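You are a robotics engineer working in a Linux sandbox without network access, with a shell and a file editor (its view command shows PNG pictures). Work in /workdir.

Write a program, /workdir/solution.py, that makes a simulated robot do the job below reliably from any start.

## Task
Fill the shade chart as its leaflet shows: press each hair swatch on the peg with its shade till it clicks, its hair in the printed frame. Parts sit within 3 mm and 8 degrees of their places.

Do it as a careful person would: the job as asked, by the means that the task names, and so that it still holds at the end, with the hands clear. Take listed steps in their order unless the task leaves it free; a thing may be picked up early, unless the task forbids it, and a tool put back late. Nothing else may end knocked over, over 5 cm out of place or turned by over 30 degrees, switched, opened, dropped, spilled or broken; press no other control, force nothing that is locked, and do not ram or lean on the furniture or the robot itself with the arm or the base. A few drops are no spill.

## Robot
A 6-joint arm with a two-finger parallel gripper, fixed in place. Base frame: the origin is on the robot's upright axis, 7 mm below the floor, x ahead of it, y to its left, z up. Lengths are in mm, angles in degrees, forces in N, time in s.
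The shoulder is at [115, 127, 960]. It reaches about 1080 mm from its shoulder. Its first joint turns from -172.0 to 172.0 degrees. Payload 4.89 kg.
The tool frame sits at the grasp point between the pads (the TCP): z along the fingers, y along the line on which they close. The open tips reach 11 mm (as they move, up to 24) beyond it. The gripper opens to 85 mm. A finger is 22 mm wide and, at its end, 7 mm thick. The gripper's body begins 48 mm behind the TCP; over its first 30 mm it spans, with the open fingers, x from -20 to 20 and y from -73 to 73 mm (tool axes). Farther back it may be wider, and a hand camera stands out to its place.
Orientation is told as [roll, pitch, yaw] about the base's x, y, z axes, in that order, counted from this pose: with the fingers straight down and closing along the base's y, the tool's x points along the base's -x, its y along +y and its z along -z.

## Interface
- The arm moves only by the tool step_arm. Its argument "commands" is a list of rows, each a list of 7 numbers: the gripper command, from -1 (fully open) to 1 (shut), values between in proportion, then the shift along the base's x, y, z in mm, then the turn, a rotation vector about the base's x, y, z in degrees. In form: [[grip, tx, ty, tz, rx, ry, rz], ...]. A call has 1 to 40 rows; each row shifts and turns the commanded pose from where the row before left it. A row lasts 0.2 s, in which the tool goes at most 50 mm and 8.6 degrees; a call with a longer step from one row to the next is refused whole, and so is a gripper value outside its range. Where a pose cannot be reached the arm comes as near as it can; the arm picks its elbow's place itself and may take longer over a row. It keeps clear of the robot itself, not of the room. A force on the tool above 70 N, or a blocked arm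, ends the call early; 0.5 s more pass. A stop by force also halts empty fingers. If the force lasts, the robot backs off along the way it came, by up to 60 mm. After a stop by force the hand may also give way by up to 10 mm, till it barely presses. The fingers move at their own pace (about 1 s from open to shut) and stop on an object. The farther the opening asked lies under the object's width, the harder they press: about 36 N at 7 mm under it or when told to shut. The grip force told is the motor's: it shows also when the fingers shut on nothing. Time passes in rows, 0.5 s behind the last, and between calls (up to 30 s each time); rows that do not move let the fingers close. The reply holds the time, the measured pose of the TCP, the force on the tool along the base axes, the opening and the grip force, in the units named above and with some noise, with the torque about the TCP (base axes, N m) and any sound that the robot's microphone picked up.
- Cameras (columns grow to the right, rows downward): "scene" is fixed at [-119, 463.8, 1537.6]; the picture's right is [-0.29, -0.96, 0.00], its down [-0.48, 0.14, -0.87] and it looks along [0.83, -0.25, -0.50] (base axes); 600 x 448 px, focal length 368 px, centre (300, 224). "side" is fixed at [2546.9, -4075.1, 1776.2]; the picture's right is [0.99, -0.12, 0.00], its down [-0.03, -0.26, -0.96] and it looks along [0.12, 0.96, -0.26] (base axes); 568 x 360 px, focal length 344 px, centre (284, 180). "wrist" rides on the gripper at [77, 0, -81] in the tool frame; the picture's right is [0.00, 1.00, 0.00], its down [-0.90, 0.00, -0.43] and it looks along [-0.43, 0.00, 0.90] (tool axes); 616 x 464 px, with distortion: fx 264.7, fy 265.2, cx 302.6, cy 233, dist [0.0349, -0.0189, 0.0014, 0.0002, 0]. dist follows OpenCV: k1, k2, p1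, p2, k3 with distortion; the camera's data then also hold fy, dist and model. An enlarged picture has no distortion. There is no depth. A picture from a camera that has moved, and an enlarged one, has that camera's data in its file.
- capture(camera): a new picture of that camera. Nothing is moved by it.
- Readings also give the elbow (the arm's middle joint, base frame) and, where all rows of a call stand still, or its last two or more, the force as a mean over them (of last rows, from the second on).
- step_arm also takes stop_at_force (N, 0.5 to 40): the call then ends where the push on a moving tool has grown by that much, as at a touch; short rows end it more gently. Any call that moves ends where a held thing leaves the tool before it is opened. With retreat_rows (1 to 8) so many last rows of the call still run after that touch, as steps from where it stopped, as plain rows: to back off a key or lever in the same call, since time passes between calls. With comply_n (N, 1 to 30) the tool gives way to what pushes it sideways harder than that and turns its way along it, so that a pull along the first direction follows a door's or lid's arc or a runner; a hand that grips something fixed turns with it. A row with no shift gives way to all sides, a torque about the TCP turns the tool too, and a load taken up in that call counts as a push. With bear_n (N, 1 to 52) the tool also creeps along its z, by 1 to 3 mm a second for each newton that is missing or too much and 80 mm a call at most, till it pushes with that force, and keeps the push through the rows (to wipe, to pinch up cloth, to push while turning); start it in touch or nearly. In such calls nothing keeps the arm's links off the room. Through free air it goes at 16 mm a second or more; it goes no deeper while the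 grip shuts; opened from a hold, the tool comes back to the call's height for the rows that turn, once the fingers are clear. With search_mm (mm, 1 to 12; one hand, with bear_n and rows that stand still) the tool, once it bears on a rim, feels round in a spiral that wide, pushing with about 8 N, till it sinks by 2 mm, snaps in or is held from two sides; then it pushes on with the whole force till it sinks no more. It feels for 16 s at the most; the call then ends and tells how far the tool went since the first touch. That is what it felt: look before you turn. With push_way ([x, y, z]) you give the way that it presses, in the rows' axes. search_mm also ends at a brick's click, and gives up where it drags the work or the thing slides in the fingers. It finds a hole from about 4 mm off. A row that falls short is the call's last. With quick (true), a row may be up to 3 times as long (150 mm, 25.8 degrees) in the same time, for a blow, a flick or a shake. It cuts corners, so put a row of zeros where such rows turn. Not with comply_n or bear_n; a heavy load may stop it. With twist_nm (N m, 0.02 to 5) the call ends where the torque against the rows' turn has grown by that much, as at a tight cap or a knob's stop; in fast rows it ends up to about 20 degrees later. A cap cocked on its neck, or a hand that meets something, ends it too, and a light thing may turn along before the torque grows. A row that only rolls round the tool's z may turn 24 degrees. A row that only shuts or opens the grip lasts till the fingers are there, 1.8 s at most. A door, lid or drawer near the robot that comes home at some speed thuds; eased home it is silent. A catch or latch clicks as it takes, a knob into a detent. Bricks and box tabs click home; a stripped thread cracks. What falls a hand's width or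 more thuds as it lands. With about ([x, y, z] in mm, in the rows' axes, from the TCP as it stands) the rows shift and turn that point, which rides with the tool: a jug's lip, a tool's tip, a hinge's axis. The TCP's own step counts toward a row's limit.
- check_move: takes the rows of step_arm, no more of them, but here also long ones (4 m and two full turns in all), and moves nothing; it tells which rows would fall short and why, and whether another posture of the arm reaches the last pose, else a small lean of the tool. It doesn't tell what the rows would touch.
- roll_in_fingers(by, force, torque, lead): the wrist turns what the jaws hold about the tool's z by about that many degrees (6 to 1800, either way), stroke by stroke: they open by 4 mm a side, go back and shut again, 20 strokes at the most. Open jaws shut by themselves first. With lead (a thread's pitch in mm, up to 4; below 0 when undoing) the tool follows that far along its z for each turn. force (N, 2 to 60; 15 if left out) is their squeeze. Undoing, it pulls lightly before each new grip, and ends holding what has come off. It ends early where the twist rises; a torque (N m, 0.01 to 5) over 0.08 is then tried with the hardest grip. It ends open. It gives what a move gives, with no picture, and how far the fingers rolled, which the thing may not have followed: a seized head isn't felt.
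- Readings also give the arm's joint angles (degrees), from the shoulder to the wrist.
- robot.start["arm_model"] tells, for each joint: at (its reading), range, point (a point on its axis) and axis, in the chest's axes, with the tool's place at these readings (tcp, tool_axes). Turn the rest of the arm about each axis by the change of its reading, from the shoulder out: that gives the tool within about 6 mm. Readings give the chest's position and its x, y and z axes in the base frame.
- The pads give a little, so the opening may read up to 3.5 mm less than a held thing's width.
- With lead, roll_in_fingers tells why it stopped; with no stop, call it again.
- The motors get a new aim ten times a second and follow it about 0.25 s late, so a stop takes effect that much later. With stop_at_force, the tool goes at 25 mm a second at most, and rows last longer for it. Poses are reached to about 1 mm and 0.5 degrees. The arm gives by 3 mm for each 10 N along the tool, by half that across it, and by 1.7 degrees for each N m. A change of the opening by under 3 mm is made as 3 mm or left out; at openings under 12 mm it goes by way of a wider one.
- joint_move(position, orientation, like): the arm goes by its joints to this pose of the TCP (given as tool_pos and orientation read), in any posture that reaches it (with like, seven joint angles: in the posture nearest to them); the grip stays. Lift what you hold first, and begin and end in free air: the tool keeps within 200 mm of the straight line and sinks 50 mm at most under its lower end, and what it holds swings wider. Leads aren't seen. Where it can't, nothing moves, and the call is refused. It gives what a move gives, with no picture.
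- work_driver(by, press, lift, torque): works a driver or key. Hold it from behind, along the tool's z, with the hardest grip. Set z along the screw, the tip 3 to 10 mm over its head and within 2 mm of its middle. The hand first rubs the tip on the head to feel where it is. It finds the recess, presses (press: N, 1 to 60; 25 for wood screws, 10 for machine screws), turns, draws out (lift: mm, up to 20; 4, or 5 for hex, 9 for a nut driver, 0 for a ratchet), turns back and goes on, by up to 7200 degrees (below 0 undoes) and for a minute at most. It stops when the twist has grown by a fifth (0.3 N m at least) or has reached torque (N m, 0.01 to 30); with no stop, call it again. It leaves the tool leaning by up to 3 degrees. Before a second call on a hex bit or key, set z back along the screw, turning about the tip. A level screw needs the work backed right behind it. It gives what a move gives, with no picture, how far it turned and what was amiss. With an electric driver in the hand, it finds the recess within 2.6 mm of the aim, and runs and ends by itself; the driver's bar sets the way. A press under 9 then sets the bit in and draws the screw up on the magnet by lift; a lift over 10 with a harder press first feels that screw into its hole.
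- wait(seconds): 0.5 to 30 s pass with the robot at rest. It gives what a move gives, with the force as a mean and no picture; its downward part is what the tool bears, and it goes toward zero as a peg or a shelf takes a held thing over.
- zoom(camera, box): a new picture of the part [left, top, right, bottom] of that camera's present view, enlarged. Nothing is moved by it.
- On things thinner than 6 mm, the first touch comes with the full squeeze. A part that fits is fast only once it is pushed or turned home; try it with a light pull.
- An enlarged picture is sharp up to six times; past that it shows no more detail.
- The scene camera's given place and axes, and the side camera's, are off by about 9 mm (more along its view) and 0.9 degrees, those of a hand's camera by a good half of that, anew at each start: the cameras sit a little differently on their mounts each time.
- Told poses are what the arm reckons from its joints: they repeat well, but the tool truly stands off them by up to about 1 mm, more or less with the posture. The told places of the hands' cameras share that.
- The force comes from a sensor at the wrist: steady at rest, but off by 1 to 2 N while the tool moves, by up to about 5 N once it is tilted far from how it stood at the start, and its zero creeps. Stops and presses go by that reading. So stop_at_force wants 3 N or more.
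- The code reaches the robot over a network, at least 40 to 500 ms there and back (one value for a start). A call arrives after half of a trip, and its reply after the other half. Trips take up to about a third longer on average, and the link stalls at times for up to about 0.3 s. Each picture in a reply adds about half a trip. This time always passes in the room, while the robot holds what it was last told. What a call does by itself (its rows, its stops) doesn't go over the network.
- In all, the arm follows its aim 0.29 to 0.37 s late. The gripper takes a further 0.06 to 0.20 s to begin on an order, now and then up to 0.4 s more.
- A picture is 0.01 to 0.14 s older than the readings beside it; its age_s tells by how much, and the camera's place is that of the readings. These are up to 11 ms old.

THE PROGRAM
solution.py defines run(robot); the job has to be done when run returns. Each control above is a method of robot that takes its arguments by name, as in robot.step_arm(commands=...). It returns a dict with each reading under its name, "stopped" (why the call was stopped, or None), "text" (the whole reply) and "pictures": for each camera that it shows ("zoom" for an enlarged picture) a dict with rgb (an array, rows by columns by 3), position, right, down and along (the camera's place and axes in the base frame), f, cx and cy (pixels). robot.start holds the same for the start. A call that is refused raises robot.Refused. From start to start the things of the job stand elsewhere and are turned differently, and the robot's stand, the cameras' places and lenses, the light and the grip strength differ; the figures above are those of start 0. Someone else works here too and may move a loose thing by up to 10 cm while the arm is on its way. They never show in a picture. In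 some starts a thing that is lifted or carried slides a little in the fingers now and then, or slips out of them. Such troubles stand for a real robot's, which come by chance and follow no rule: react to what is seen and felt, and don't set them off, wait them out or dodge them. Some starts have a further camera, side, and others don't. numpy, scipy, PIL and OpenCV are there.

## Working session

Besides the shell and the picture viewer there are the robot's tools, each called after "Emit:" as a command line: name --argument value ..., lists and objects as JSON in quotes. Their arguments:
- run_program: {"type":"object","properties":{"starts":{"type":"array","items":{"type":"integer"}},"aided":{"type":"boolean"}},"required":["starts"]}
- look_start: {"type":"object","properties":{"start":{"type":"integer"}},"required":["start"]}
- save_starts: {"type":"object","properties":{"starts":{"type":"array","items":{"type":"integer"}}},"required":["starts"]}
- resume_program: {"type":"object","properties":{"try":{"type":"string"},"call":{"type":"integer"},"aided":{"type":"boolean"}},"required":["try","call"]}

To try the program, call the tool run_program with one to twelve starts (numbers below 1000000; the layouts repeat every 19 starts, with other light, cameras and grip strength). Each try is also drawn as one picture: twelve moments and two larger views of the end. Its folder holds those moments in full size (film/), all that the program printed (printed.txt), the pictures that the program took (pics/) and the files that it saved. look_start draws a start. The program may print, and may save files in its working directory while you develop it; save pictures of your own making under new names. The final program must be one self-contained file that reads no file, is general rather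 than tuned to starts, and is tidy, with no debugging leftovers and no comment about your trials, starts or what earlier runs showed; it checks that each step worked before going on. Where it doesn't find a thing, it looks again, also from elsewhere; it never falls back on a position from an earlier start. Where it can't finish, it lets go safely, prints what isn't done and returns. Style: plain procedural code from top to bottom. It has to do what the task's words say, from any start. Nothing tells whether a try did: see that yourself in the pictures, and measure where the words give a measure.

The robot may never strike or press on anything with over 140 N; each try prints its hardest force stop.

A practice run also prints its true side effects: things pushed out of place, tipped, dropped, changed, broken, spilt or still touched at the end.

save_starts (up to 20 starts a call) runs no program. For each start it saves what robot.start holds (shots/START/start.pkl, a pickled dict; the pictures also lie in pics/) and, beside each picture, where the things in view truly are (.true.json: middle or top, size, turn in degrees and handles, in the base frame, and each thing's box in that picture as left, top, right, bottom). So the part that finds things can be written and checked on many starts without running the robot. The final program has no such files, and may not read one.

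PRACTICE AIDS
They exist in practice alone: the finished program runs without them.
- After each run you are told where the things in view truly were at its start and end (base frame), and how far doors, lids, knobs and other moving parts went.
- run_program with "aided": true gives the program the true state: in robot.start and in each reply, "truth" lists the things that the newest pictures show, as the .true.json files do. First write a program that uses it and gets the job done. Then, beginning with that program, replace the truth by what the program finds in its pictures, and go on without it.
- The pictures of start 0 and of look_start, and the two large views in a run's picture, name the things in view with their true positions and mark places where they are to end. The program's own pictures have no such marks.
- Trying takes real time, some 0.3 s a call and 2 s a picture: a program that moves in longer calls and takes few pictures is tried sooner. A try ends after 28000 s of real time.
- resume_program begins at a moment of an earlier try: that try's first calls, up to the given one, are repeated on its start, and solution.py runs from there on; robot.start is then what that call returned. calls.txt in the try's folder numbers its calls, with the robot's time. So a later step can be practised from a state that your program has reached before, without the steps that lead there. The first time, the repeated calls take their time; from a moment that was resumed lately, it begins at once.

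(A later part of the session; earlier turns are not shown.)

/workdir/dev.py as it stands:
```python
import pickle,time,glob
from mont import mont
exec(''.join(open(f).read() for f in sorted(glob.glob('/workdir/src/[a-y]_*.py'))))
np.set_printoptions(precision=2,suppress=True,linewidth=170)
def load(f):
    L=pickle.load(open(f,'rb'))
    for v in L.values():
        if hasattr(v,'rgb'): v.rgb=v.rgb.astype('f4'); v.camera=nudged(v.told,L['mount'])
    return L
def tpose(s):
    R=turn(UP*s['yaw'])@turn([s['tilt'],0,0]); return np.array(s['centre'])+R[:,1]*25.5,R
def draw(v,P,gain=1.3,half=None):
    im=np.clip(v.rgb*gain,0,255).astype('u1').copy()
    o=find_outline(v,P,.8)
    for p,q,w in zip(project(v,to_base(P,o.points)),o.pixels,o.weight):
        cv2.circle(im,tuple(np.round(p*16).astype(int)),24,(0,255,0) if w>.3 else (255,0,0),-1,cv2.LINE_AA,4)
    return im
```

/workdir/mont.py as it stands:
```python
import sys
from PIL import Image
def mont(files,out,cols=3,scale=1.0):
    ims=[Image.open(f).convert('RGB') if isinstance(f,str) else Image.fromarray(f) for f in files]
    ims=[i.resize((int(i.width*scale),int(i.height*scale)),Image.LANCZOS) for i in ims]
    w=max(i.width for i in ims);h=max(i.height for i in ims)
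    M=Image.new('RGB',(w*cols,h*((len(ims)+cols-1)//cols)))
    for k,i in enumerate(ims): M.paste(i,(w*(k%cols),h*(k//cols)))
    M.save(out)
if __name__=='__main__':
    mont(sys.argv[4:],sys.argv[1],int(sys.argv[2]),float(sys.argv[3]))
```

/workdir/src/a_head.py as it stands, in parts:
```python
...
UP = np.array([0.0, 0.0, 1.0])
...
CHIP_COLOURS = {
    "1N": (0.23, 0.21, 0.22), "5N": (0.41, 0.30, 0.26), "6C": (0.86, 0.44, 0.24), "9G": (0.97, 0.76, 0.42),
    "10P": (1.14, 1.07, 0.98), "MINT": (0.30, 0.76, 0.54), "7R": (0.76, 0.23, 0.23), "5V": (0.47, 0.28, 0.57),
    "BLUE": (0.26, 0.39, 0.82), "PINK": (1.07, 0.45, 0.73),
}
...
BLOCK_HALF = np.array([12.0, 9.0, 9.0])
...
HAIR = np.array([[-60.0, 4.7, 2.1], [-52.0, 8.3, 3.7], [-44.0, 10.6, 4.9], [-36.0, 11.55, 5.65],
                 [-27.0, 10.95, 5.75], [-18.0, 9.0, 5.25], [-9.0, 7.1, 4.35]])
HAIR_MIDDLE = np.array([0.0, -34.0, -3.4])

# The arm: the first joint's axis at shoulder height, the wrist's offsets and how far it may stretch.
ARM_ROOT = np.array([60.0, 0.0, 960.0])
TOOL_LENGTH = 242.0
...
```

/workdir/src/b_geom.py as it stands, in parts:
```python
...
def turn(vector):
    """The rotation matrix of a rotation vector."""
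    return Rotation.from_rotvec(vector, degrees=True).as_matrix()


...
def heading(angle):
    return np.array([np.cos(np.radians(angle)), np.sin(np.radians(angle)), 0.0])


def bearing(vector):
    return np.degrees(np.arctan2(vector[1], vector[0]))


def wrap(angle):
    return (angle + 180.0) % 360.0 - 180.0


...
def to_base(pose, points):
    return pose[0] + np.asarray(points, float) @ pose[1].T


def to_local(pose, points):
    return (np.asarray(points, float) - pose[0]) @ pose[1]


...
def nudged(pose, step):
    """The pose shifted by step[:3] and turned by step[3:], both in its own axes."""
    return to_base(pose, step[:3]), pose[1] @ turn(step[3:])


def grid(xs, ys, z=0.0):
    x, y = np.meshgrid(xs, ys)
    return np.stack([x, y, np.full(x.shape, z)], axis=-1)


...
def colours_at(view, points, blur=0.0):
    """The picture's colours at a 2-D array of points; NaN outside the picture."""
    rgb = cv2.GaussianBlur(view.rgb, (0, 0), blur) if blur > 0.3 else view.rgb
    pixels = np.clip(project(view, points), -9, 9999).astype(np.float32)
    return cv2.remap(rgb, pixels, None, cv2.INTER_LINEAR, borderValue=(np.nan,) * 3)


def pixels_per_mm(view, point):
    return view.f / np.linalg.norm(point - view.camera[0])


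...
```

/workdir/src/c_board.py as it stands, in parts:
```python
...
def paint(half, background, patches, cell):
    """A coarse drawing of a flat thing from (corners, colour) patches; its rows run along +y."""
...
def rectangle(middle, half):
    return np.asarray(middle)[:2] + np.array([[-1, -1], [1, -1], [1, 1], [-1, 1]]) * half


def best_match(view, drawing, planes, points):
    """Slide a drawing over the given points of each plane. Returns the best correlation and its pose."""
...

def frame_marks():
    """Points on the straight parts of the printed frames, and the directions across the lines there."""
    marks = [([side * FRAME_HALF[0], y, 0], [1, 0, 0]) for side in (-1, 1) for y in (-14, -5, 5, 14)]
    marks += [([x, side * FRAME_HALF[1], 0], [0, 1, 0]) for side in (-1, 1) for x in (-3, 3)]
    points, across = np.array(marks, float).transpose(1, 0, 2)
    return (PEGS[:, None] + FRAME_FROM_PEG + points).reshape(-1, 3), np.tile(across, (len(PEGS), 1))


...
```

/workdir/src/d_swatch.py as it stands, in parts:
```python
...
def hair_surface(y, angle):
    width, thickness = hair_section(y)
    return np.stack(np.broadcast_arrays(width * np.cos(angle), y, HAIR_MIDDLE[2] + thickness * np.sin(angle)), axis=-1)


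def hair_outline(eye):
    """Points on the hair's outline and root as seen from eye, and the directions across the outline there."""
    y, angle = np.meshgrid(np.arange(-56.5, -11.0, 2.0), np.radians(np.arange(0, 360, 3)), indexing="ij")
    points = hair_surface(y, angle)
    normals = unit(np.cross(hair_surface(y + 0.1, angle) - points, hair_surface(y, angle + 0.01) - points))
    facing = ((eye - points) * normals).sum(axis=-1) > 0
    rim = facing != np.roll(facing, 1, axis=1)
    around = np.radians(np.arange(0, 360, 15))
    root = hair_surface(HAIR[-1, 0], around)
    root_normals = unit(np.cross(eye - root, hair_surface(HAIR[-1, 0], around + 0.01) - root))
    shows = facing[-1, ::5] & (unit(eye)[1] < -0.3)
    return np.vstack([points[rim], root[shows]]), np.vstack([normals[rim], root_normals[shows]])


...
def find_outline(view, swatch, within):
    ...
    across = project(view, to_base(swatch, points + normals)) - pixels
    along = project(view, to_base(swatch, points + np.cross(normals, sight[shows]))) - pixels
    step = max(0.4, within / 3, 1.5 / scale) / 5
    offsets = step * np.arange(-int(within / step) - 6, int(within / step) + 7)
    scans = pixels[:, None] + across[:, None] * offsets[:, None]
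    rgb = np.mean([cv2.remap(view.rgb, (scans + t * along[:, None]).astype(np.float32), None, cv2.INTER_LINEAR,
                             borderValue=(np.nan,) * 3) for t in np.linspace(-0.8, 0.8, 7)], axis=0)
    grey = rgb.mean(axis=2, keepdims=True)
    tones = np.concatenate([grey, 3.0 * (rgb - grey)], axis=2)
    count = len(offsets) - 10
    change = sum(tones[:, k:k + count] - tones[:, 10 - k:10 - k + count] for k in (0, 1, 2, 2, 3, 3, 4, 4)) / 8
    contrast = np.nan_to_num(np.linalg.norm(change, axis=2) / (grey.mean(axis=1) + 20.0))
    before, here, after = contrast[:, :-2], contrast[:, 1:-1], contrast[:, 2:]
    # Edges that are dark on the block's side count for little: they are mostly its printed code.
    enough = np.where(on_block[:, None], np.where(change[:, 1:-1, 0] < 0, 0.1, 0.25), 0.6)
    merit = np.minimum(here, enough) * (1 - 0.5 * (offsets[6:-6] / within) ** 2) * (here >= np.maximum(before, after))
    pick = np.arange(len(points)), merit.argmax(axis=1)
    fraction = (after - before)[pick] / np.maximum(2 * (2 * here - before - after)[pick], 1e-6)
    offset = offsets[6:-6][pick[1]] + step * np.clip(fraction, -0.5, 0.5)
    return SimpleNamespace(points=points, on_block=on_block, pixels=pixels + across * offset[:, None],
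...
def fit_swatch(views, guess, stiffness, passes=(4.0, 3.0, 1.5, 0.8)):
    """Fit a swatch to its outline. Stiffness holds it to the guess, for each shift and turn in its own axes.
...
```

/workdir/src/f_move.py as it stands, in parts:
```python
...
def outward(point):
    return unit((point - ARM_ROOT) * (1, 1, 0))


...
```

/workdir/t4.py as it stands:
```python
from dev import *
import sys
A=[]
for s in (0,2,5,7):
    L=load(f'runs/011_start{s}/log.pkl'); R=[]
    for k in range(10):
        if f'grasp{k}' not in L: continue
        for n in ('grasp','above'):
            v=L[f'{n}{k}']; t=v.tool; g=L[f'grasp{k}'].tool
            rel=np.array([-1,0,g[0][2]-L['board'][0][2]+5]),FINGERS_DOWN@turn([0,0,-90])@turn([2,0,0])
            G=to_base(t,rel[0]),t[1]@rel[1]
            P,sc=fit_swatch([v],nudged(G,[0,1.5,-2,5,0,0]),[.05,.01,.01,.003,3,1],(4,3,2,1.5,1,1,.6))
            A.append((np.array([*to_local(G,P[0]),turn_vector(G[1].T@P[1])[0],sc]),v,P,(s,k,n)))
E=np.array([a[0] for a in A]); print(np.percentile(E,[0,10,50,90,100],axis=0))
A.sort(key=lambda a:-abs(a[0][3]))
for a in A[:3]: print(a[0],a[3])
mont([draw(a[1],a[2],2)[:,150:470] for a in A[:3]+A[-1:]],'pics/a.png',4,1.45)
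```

View /workdir/pics/a.png

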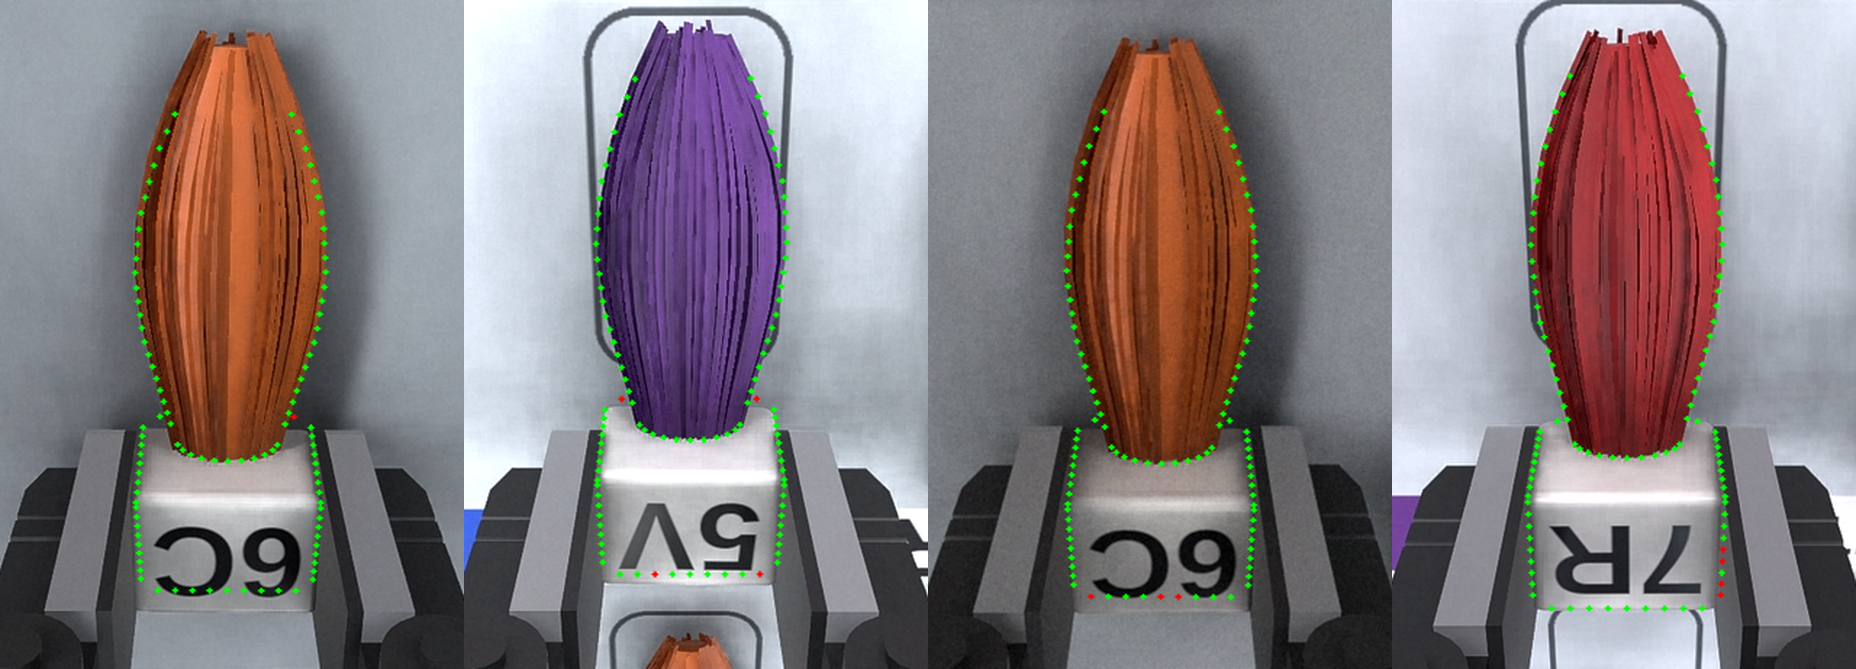

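```bash
cd /workdir; python3 - <<'E'
s=open('src/d_swatch.py').read()
s=s.replace('''    return np.vstack([points[rim], root[shows]]), np.vstack([normals[rim], root_normals[shows]])
''','''    tip = hair_surface(HAIR[0, 0], np.radians([50, 70, 90, 110, 130]) * np.sign((HAIR[0, 0] - eye[1]) * -eye[2]))
    return (np.vstack([points[rim], root[shows], tip]),
            np.vstack([normals[rim], root_normals[shows], np.tile([0.0, -1.0, 0.0], (len(tip), 1))]))
''')
s=s.replace('''    tones = np.concatenate([grey, 3.0 * (rgb - grey)], axis=2)
''','''    # Brightness counts for less on the hair, whose strands are light and dark.
    brightness = grey / (grey.mean(axis=1, keepdims=True) + 20.0) * np.where(on_block, 1.0, 0.4)[:, None, None]
    tones = np.concatenate([brightness, 3.0 * (rgb - grey) / (grey + 20.0)], axis=2)
''').replace("np.linalg.norm(change, axis=2) / (grey.mean(axis=1) + 20.0))","np.linalg.norm(change, axis=2))")
s+='''

def shade_features(colours):
    """Hue, saturation and lightness of colours that are given as a share of the background's."""
    red, green, blue = np.moveaxis(np.log(np.asarray(colours) + 0.03), -1, 0)
    a, b = red - green, (red + green - 2 * blue) / np.sqrt(3)
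    return np.degrees(np.arctan2(b, a)), np.hypot(a, b), np.maximum(np.maximum(red, green), blue)


def shade_gap(colours, shade):
    """How unlike a shade the colours are; hair of that shade mostly stays under 1."""
    hue, saturation, lightness = shade_features(colours)
    own_hue, own_saturation, own_lightness = shade_features(CHIP_COLOURS[shade])
    across = np.radians(wrap(hue - own_hue)) * min(own_saturation, 0.4) * np.minimum(saturation / 0.15, 1.0)
    return np.sqrt((across / 0.07) ** 2 + ((saturation - own_saturation) / (0.05 + 0.3 * own_saturation)) ** 2
                   + ((lightness - own_lightness - 0.25) / 0.45) ** 2)


def hair_shade(view, swatch):
    """The shade of the hair at a swatch's pose, or None."""
    hair = colours_at(view, to_base(swatch, HAIR_MIDDLE + grid(np.arange(-3.0, 4.0), np.arange(-14.0, 8.0))))
    ground = colours_at(view, to_base(swatch, HAIR_MIDDLE) + grid(*[np.arange(-45.0, 46.0, 3.0)] * 2))
    if np.isnan(hair).mean() > 0.5:
        return None
    colour = np.nanmedian(hair, axis=(0, 1)) / background_colour(ground)
    shade = min(CHIP_COLOURS, key=lambda name: shade_gap(colour, name))
    return shade if shade_gap(colour, shade) < 2.2 else None


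def background_colour(colours):
    """The colour of the plain grey or white surface among the given colours."""
    colours = colours[~np.isnan(colours).any(axis=-1)] + 1.0
    colours = colours[colours.sum(axis=1) >= np.percentile(colours.sum(axis=1), 30)]
    return np.median(colours[np.argsort(np.ptp(np.log(colours), axis=1))[:1 + 2 * len(colours) // 3]], axis=0)


def spot_hairs(view, near, radius, ground, shades):
    """Places within a radius of a point that look like hair: for each shade, (score, middle, bearing) triples."""
    span = np.arange(-radius - 36.0, radius + 37.0, 2.0)
    points = near + grid(span, span)
    flat = colours_at(view, points, 0.7 * pixels_per_mm(view, near)) / ground
    patch = grid(*[np.arange(-34.0, 35.0, 2.0)] * 2)
    angles = np.arange(0, 180, 10)
    stencils = []
    for angle in angles:
        local = patch @ turn(UP * angle)
        core = np.hypot(local[..., 0] / 25, local[..., 1] / 9) < 1
        margin = np.hypot(local[..., 0] / 29, local[..., 1] / 12.5) < 1
        ring = (np.hypot(local[..., 0] / 34, local[..., 1] / 20) < 1) & ~margin
        stencils.append((core / core.sum() - ring / ring.sum()).astype(np.float32))
    spots = {}
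    for shade in shades:
        likeness = np.nan_to_num(np.clip(2.0 - 1.2 * shade_gap(flat, shade), 0, 1)).astype(np.float32)
        scores = np.array([cv2.filter2D(likeness, -1, stencil) for stencil in stencils])
        best = scores.max(axis=0)
        spots[shade] = []
        while best.max() > 0.2 and len(spots[shade]) < 4:
            row, column = np.unravel_index(best.argmax(), best.shape)
            spots[shade].append((best[row, column], points[row, column], angles[scores[:, row, column].argmax()]))
            best[np.linalg.norm(points - points[row, column], axis=2) < 25] = 0
    return spots


def resting_pose(middle, angle, roll, level):
    """A swatch that lies on a level with its hair's middle over a point, rolled about its length."""
    axes = turn(UP * (angle - 90)) @ turn([REST_PITCH[abs(roll)], 0, 0]) @ turn([0, roll, 0])
    position = middle - axes @ HAIR_MIDDLE
    return np.append(position[:2], level + np.abs(axes[2]) @ (BLOCK_HALF - 1.0) + 1.0), axes
'''
open('src/d_swatch.py','w').write(s)
s=open('src/a_head.py').read()
s=s.replace('''
# The arm:''','''REST_PITCH = {0: 2.0, 90: 3.0, 180: 10.0}  # how far the hair dips when a swatch lies so rolled

# The leaflet's stand, seen from the middle of its front edge; its face leans back.
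LEAFLET_SIZE = np.array([420.0, 193.0, 265.0])
LEAFLET_SLOPE = 62.0

# The arm:''')
open('src/a_head.py','w').write(s)
s=open('src/c_board.py').read()
s=s.replace('''def frame_marks():''','''def spot_leaflet(view, near, yaws):
    """The leaflet's pose on the level of a point in front of it, with the match's score."""
    patches = [(rectangle((0, 0), (210, 150)), 1.0), (rectangle((140, -86), (60, 51)), 0.6),
               (np.array([[-49, -31], [60, -53], [35, -128], [-75, -105]]), 0.6),
               (np.array([[-157, 72], [-85, 57], [-102, 8], [-175, 23]]), 0.6),
               (np.array([[-158, -59], [-85, -74], [-102, -123], [-175, -108]]), 0.8),
               (rectangle((-30, 30), (48, 38)), 0.7), (rectangle((165, 38), (43, 47)), 0.7),
               (rectangle((-85, 134), (112, 9)), 0.5)]
    slope = turn([LEAFLET_SLOPE, 0, 0])
    planes = [(near + depth * heading(yaw + 90), turn(UP * yaw) @ slope)
              for depth in range(100, 400, 10) for yaw in yaws]
    points = grid(np.arange(-500.0, 500.0, 10.0), np.arange(5.0, 300.0, 10.0))
    score, face = best_match(view, paint((210, 150), 1.0, patches, 10), planes, points)
    return score, nudged(face, [0, -150, 0, -LEAFLET_SLOPE, 0, 0])


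def frame_marks():''')
open('src/c_board.py','w').write(s)
E
python3 t4.py; cat > t5.py <<'E'
from dev import *
for s in (0,6,9,12,17):
    L=load(f'runs/010_start{s}/log.pkl'); T=[t for t in L['T'] if t['name']=='hair swatch']; b=L['board']; tz=b[0][2]-14
    lf=[t for t in L['T'] if t['name']=='shade chart leaflet'][0]
    t=time.time(); sc,P=spot_leaflet(L['cal0'],b[0]-UP*14,bearing(outward(b[0]))-90+np.arange(-60,61,3))
    print(s,'leaflet',round(sc,2),to_local(P,lf['centre'])-[0,96.5,132.5],round(bearing(P[1][:,0])-lf['yaw'],1),round(time.time()-t,2))
    v=L['high']; t=time.time(); g=background_colour(colours_at(v,b[0]+grid(*[np.arange(-250,251,10.)]*2)))
    S=spot_hairs(v,b[0]-UP*7,500,g,list(CHIP_COLOURS)); print('  t',round(time.time()-t,2),end=' ')
    for n,tr in zip(S,T):
        o=[]
        for sc,m,a in S[n]:
            r=[fit_swatch([v],resting_pose(m,a+d,0,tz),[.01,.01,30,30,30,.003]) for d in (0,180)]
            r.sort(key=lambda x:-x[1])
            o.append(f"{sc:.2f}/{r[0][1]:.1f},{r[1][1]:.1f}/{np.linalg.norm(r[0][0][0]-tpose(tr)[0]):.0f}")
        print(n,*o,end=' | ')
    print(round(time.time()-t,2))
E
python3 t5.py
```

```text
[[ -0.81  -2.31  -5.28 -11.42   0.51]
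 [ -0.55  -1.46  -0.59  -2.76   0.63]
 [ -0.03  -0.56   0.05  -0.89   0.83]
 [  0.38   0.18   1.02   1.3    0.91]
 [  0.71   0.54   1.35   6.61   0.98]]
[  0.01  -0.34  -5.28 -11.42   0.77] (2, 2, 'grasp')
[-0.54  0.54 -1.44  6.61  0.83] (2, 4, 'grasp')
[ 0.21 -1.33 -0.55 -4.51  0.85] (2, 7, 'grasp')
0 leaflet 0.42 [19.32 -7.61 -0.16] 2.9 1.26
  t 2.23 1N 0.77/0.3,0.0/713 0.72/0.9,0.0/1 0.70/0.2,0.1/291 0.70/0.2,0.1/609 | 5N 0.93/0.8,0.1/0 0.31/0.2,0.0/47 0.23/0.1,0.0/30 | 6C 0.95/0.9,0.1/0 0.40/0.1,0.0/444 0.30/0.1,0.0/385 0.30/0.1,0.1/22 | 9G 0.34/0.2,0.2/409 0.26/0.1,0.0/14 0.23/0.5,0.4/349 0.23/0.3,0.2/303 | 10P 0.78/0.3,0.2/261 0.74/0.5,0.1/295 0.70/0.2,0.0/327 0.63/0.3,0.1/673 | MINT 0.95/0.9,0.1/0 0.26/0.2,0.0/45 0.25/0.2,0.0/30 0.20/0.2,0.1/292 | 7R 0.96/0.7,0.1/1 0.28/0.3,0.2/31 0.25/0.2,0.1/43 0.20/0.2,0.1/141 | 5V 0.95/0.8,0.1/1 0.28/0.2,0.1/95 0.23/0.1,0.0/42 | BLUE 0.74/0.2,0.1/5 0.24/0.1,0.0/29 0.21/0.2,0.2/200 0.20/0.2,0.0/197 | PINK 0.99/0.9,0.1/0 0.27/0.3,0.2/45 0.24/0.0,0.0/30 0.22/0.2,0.1/372 | 2.89
6 leaflet 0.39 [ 16.68 -16.67   0.4 ] 3.5 1.2
  t 2.05 1N 0.80/0.4,0.3/313 0.75/0.2,0.1/332 0.73/0.9,0.0/1 0.71/0.4,0.3/419 | 5N 0.72/0.4,0.0/1 0.27/0.2,0.2/522 0.24/0.3,0.2/281 0.21/0.1,0.1/444 | 6C 0.60/0.4,0.0/2 | 9G 0.99/0.7,0.1/1 0.41/0.3,0.3/211 0.34/0.4,0.3/250 0.32/0.4,0.3/216 | 10P 0.87/0.7,0.0/2 0.73/0.2,0.1/240 0.71/0.1,0.0/287 0.70/0.3,0.2/454 | MINT 0.81/0.6,0.2/2 0.23/0.2,0.1/46 | 7R 0.97/0.1,0.0/66 0.29/0.2,0.1/93 0.25/0.2,0.0/42 | 5V 0.88/0.4,0.2/1 0.22/0.1,0.1/44 0.22/0.1,0.0/33 | BLUE 0.77/0.5,0.0/1 0.21/0.1,0.0/27 | PINK 0.99/0.7,0.1/1 0.31/0.1,0.1/91 0.26/0.1,0.0/40 | 2.54
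9 leaflet 0.32 [ 410.6  -216.22   -0.1 ] 36.1 1.2
  t 1.92 1N 0.79/0.4,0.4/382 0.78/0.8,0.2/2 0.73/0.4,0.2/233 0.72/0.4,0.2/544 | 5N 0.86/0.5,0.3/1 0.38/0.3,0.1/366 0.31/0.2,0.1/534 0.28/0.2,0.1/442 | 6C 0.87/0.6,0.2/2 0.29/0.2,0.1/31 | 9G 0.96/0.2,0.0/69 0.35/0.3,0.2/346 0.35/0.3,0.1/396 0.33/0.3,0.2/345 | 10P 0.80/0.3,0.3/171 0.77/0.5,0.1/1 0.71/0.2,0.1/334 0.68/0.3,0.1/652 | MINT 0.78/0.7,0.1/2 | 7R 0.92/0.6,0.2/0 0.28/0.3,0.1/93 0.21/0.3,0.2/42 | 5V 0.90/0.5,0.1/1 0.25/0.2,0.2/32 | BLUE 0.90/0.7,0.1/2 0.23/0.3,0.2/28 0.22/0.3,0.3/28 | PINK 0.80/0.3,0.0/74 | 2.38
12 leaflet 0.45 [ 14.63 -12.66   0.05] 3.7 1.24
  t 2.21 1N 0.78/0.7,0.1/1 0.72/0.2,0.2/119 0.68/0.2,0.2/449 0.68/0.2,0.1/405 | 5N 0.88/0.5,0.3/3 0.35/0.1,0.1/618 0.32/0.2,0.1/551 0.28/0.2,0.2/24 | 6C 0.95/0.7,0.1/1 0.27/0.3,0.2/44 0.22/0.1,0.1/32 | 9G 0.97/0.8,0.2/1 0.29/0.3,0.1/372 0.29/0.3,0.2/311 0.29/0.4,0.1/26 | 10P 0.85/0.6,0.1/1 0.73/0.3,0.2/434 0.70/0.2,0.2/449 0.67/0.2,0.1/371 | MINT 0.72/0.4,0.1/9 | 7R 0.84/0.6,0.2/5 0.20/0.1,0.1/30 | 5V 0.91/0.6,0.1/1 0.24/0.3,0.2/47 0.22/0.1,0.1/95 | BLUE 0.66/0.4,0.1/6 | PINK 0.98/0.6,0.1/1 0.29/0.3,0.1/25 0.26/0.2,0.1/96 | 2.73
17 leaflet 0.4 [18.41 -5.38  0.22] 3.2 1.23
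  t 2.12 1N 0.83/0.2,0.1/115 0.79/0.4,0.2/78 0.76/0.3,0.0/663 0.72/0.4,0.3/278 | 5N 0.93/0.7,0.1/1 0.30/0.1,0.1/29 0.22/0.2,0.1/38 0.22/0.2,0.2/251 | 6C 0.69/0.9,0.0/2 0.22/0.2,0.0/26 0.22/0.2,0.1/420 0.21/0.4,0.1/385 | 9G 0.98/0.5,0.1/4 0.34/0.2,0.1/267 0.24/0.4,0.2/45 0.23/0.1,0.1/96 | 10P 0.86/0.4,0.3/7 0.82/0.4,0.3/449 0.73/0.2,0.1/145 0.61/0.2,0.0/241 | MINT 0.79/0.9,0.0/2 0.22/0.2,0.1/411 | 7R 0.95/1.0,0.0/1 0.27/0.1,0.1/42 0.26/0.1,0.0/28 0.22/0.2,0.1/196 | 5V 0.23/0.2,0.2/276 0.22/0.3,0.0/278 | BLUE 0.85/0.8,0.1/2 0.23/0.3,0.2/224 0.22/0.2,0.1/231 0.22/0.1,0.0/30 | PINK 0.95/0.8,0.1/2 0.32/0.3,0.1/44 0.25/0.1,0.0/27 0.24/0.2,0.2/337 | 2.74
```

```bash
cd /workdir && ls && ls src runs && cat src/a_head.py src/b_geom.py src/c_board.py
```

```text
base.py
dev.py
m1.py
mont.py
pics
reach.py
runs
shots
solution.py
src
start0
t1.py
t2.py
t3.py
t4.py
t5.py
runs:
002_start0
003_start3
004_start1
004_start11
004_start13
004_start2
004_start3
004_start4
004_start5
004_start6
004_start7
005_start0
006_start0
007_start0
008_start14
009_start0
010_start0
010_start12
010_start17
010_start6
010_start9
011_start0
011_start2
011_start5
011_start7

src:
a_head.py
b_geom.py
c_board.py
d_swatch.py
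f_move.py
"""Fill the shade chart: press each hair swatch on the peg that has its shade.

All seeing is done with the hand camera, which is first calibrated on the chart's printed frames.
A pose is a pair (position, rotation matrix) in the base frame. Lengths are in mm, angles in degrees.
"""
from types import SimpleNamespace

import cv2
import numpy as np
from scipy.optimize import least_squares, linear_sum_assignment
from scipy.spatial.transform import Rotation

UP = np.array([0.0, 0.0, 1.0])
FINGERS_DOWN = np.diag([-1.0, 1.0, -1.0])

# The chart, seen from the middle of its face: x along the rows, y toward the title.
# The places are listed in the order of the leaflet's steps.
BOARD_HALF = np.array([135.0, 114.0])
BOARD_THICKNESS = 14.0
PEG_HEIGHT = 8.0
PEGS = np.array([[x, y, 0.0] for y in (62.0, -34.0) for x in (-100.0, -50.0, 0.0, 50.0, 100.0)])
FRAME_FROM_PEG = np.array([0.0, -37.0, 0.0])
FRAME_HALF = np.array([12.6, 24.6])
CHIP_FROM_PEG = np.array([-15.5, 20.5, 0.0])
CHIP_HALF = np.array([6.5, 7.5])

# Each shade's code and the colour of its chip, as a share of the chart's white.
CHIP_COLOURS = {
    "1N": (0.23, 0.21, 0.22), "5N": (0.41, 0.30, 0.26), "6C": (0.86, 0.44, 0.24), "9G": (0.97, 0.76, 0.42),
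    "10P": (1.14, 1.07, 0.98), "MINT": (0.30, 0.76, 0.54), "7R": (0.76, 0.23, 0.23), "5V": (0.47, 0.28, 0.57),
    "BLUE": (0.26, 0.39, 0.82), "PINK": (1.07, 0.45, 0.73),
}

# A swatch, seen from the middle of its block: the hair runs along -y, the code is on the +z face.
# A row of HAIR is a cross-section: y, half width, half thickness.
BLOCK_HALF = np.array([12.0, 9.0, 9.0])
BLOCK_ROUNDING = 1.5
HAIR = np.array([[-60.0, 4.7, 2.1], [-52.0, 8.3, 3.7], [-44.0, 10.6, 4.9], [-36.0, 11.55, 5.65],
                 [-27.0, 10.95, 5.75], [-18.0, 9.0, 5.25], [-9.0, 7.1, 4.35]])
HAIR_MIDDLE = np.array([0.0, -34.0, -3.4])
REST_PITCH = {0: 2.0, 90: 3.0, 180: 10.0}  # how far the hair dips when a swatch lies so rolled

# The leaflet's stand, seen from the middle of its front edge; its face leans back.
LEAFLET_SIZE = np.array([420.0, 193.0, 265.0])
LEAFLET_SLOPE = 62.0

# The arm: the first joint's axis at shoulder height, the wrist's offsets and how far it may stretch.
ARM_ROOT = np.array([60.0, 0.0, 960.0])
TOOL_LENGTH = 242.0
WRIST_LINK = 100.0
WRIST_SIDE = 134.0
MAX_STRETCH = 810.0
MAX_ROLL = 170.0
FULL_OPENING = 85.0

# The hand camera in the tool's axes, and a line of sight midway between the picture's top and the fingers.
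CAMERA_PLACE = np.array([77.0, 0.0, -81.0])
CLEAR_SIGHT = np.array([-0.2, 0.0, 0.98])


# ---------------------------------------------------------------- geometry

def turn(vector):
    """The rotation matrix of a rotation vector."""
    return Rotation.from_rotvec(vector, degrees=True).as_matrix()


def turn_vector(rotation):
    return Rotation.from_matrix(rotation).as_rotvec(degrees=True)


def heading(angle):
    return np.array([np.cos(np.radians(angle)), np.sin(np.radians(angle)), 0.0])


def bearing(vector):
    return np.degrees(np.arctan2(vector[1], vector[0]))


def wrap(angle):
    return (angle + 180.0) % 360.0 - 180.0


def unit(vectors):
    return vectors / np.maximum(np.linalg.norm(vectors, axis=-1, keepdims=True), 1e-9)


def to_base(pose, points):
    return pose[0] + np.asarray(points, float) @ pose[1].T


def to_local(pose, points):
    return (np.asarray(points, float) - pose[0]) @ pose[1]


def shifted(pose, shift):
    return pose[0] + shift, pose[1]


def nudged(pose, step):
    """The pose shifted by step[:3] and turned by step[3:], both in its own axes."""
    return to_base(pose, step[:3]), pose[1] @ turn(step[3:])


def grid(xs, ys, z=0.0):
    x, y = np.meshgrid(xs, ys)
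    return np.stack([x, y, np.full(x.shape, z)], axis=-1)


# ---------------------------------------------------------------- pictures

def make_view(picture, mount):
    told = picture["position"], np.column_stack([picture[axis] for axis in ("right", "down", "along")])
    return SimpleNamespace(rgb=picture["rgb"].astype(np.float32), told=told, camera=nudged(told, mount),
                           f=picture["f"], centre=np.array([picture["cx"], picture["cy"]]) - 0.5)


def project(view, points):
    local = to_local(view.camera, points)
    return view.centre + view.f * local[..., :2] / np.maximum(local[..., 2:], 1.0)


def colours_at(view, points, blur=0.0):
    """The picture's colours at a 2-D array of points; NaN outside the picture."""
    rgb = cv2.GaussianBlur(view.rgb, (0, 0), blur) if blur > 0.3 else view.rgb
    pixels = np.clip(project(view, points), -9, 9999).astype(np.float32)
    return cv2.remap(rgb, pixels, None, cv2.INTER_LINEAR, borderValue=(np.nan,) * 3)


def pixels_per_mm(view, point):
    return view.f / np.linalg.norm(point - view.camera[0])


def ground_point(view, pixel, z):
    """Where the ray of a pixel meets the level z."""
    ray = view.camera[1] @ np.append((np.asarray(pixel) - view.centre) / view.f, 1.0)
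    return view.camera[0] + ray * (z - view.camera[0][2]) / min(ray[2], -0.3)


# ---------------------------------------------------------------- the chart

def paint(half, background, patches, cell):
    """A coarse drawing of a flat thing from (corners, colour) patches; its rows run along +y."""
    half = np.asarray(half)
    drawing = np.empty((int(2 * half[1]), int(2 * half[0]), 3), np.float32)
    drawing[:] = background
    for corners, colour in patches:
        cv2.fillConvexPoly(drawing, np.round(corners + half - 0.5).astype(np.int32), (np.ones(3) * colour).tolist())
    return cv2.GaussianBlur(cv2.resize(drawing, None, fx=1 / cell, fy=1 / cell, interpolation=cv2.INTER_AREA),
                            (0, 0), 0.7)


def rectangle(middle, half):
    return np.asarray(middle)[:2] + np.array([[-1, -1], [1, -1], [1, 1], [-1, 1]]) * half


def best_match(view, drawing, planes, points):
    """Slide a drawing over the given points of each plane. Returns the best correlation and its pose."""
    rows, columns = drawing.shape[:2]
    cell = points[0, 1, 0] - points[0, 0, 0]
    blur = 0.6 * cell * pixels_per_mm(view, planes[0][0])
    soft = SimpleNamespace(**{**vars(view), "rgb": cv2.GaussianBlur(view.rgb, (0, 0), blur)})
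    grey = np.median(view.rgb, axis=(0, 1)) + 1.0
    best = -1.0, None
    for plane in planes:
        flat = np.nan_to_num(colours_at(soft, to_base(plane, points)) / grey, nan=1.0)
        _, score, _, (column, row) = cv2.minMaxLoc(cv2.matchTemplate(flat, drawing, cv2.TM_CCOEFF_NORMED))
        if score > best[0]:
            middle = (points[row, column] + points[row + rows - 1, column + columns - 1]) / 2
            best = score, (to_base(plane, middle), plane[1])
    return best


def spot_board(view, near, radius, yaws):
    """The chart's rough pose on the level of a point and within a radius of it, with the match's score."""
    patches = [(rectangle((0, 0), BOARD_HALF), 0.25), (rectangle((0, -8), (132, 103)), 1.0)]
    for peg, colour in zip(PEGS, CHIP_COLOURS.values()):
        patches += [(rectangle(peg, (6, 3)), 0.2), (rectangle(peg + CHIP_FROM_PEG, CHIP_HALF), colour),
                    (rectangle(peg + CHIP_FROM_PEG + (22, 0, 0), (11, 5)), 0.7)]
    span = np.arange(-radius - 150.0, radius + 150.0, 5.0)
    planes = [(near, turn(UP * yaw)) for yaw in yaws]
    return best_match(view, paint((150, 130), 0.65, patches, 5), planes, grid(span, span))


def spot_leaflet(view, near, yaws):
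    """The leaflet's pose on the level of a point in front of it, with the match's score."""
    patches = [(rectangle((0, 0), (210, 150)), 1.0), (rectangle((140, -86), (60, 51)), 0.6),
               (np.array([[-49, -31], [60, -53], [35, -128], [-75, -105]]), 0.6),
               (np.array([[-157, 72], [-85, 57], [-102, 8], [-175, 23]]), 0.6),
               (np.array([[-158, -59], [-85, -74], [-102, -123], [-175, -108]]), 0.8),
               (rectangle((-30, 30), (48, 38)), 0.7), (rectangle((165, 38), (43, 47)), 0.7),
               (rectangle((-85, 134), (112, 9)), 0.5)]
    slope = turn([LEAFLET_SLOPE, 0, 0])
    planes = [(near + depth * heading(yaw + 90), turn(UP * yaw) @ slope)
              for depth in range(100, 400, 10) for yaw in yaws]
    points = grid(np.arange(-500.0, 500.0, 10.0), np.arange(5.0, 300.0, 10.0))
    score, face = best_match(view, paint((210, 150), 1.0, patches, 10), planes, points)
    return score, nudged(face, [0, -150, 0, -LEAFLET_SLOPE, 0, 0])


def frame_marks():
    """Points on the straight parts of the printed frames, and the directions across the lines there."""
    marks = [([side * FRAME_HALF[0], y, 0], [1, 0, 0]) for side in (-1, 1) for y in (-14, -5, 5, 14)]
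    marks += [([x, side * FRAME_HALF[1], 0], [0, 1, 0]) for side in (-1, 1) for x in (-3, 3)]
    points, across = np.array(marks, float).transpose(1, 0, 2)
    return (PEGS[:, None] + FRAME_FROM_PEG + points).reshape(-1, 3), np.tile(across, (len(PEGS), 1))


def find_frame_lines(view, board, within):
    """The frame marks whose thin dark line shows near where it is expected: marks, pixels, pixel normals."""
    points, across = frame_marks()
    along = np.cross(across, UP)
    line = max(1.0, 2.0 / pixels_per_mm(view, board[0]))
    step = line / 8
    offsets = np.arange(-within - line, within + line, step)
    scans = points[:, None] + across[:, None] * offsets[:, None]
    grey = np.mean([colours_at(view, to_base(board, scans + along[:, None] * t)).mean(axis=2)
                    for t in np.linspace(-2, 2, 7)], axis=0)
    grey = cv2.GaussianBlur(grey, (11, 1), 2.0)
    depth = np.nan_to_num(1.0 - grey[:, 8:-8] / (np.minimum(grey[:, :-16], grey[:, 16:]) + 1.0))
    rows = np.flatnonzero(depth.max(axis=1) > 0.06)
    window = depth[rows].argmax(axis=1)[:, None] + np.arange(17)
    profile = grey[rows[:, None], window]
    weight = np.maximum(np.minimum(profile[:, :1], profile[:, -1:]) - profile, 0.0) ** 2 + 1e-6
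    found = points[rows] + across[rows] * ((weight * offsets[window]).sum(axis=1) / weight.sum(axis=1))[:, None]
    pixels = project(view, to_base(board, found))
    tangent = unit(project(view, to_base(board, found + along[rows])) - pixels)
    return points[rows], pixels, tangent[:, ::-1] * (1, -1)


def line_misfits(view, board, lines):
    marks, pixels, normals = lines
    return ((project(view, to_base(board, marks)) - pixels) * normals).sum(axis=1) / pixels_per_mm(view, board[0])


def fit_board(view, board):
    """Refine the chart's pose as one view sees it. Returns the pose and the frame lines that agree with it."""
    for within in (6.0, 3.0, 1.0):
        lines = find_frame_lines(view, board, within)
        stiffness = np.array([0.02, 0.02, 0.02, within, within, 0.1])
        step = least_squares(lambda x: np.append(line_misfits(view, nudged(board, x), lines), stiffness * x),
                             np.zeros(6), loss="cauchy", f_scale=within / 6).x
        board = nudged(board, step)
    agree = np.abs(line_misfits(view, board, lines)) < 0.4
    return board, [part[agree] for part in lines]


def solve_mount(sightings, board):
    """The camera's offset from its told pose and the level chart's pose, from (view, frame lines) pairs."""
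    def misfits(x):
        for view, _ in sightings:
            view.camera = nudged(view.told, x[:6])
        pose = x[6:9], turn(UP * x[9])
        return np.concatenate([line_misfits(view, pose, lines) for view, lines in sightings] + [0.02 * x[:6]])

    x = least_squares(misfits, np.r_[np.zeros(6), board[0], bearing(board[1][:, 0])]).x
    return x[:6], (x[6:9], turn(UP * x[9])), np.std(misfits(x))
```

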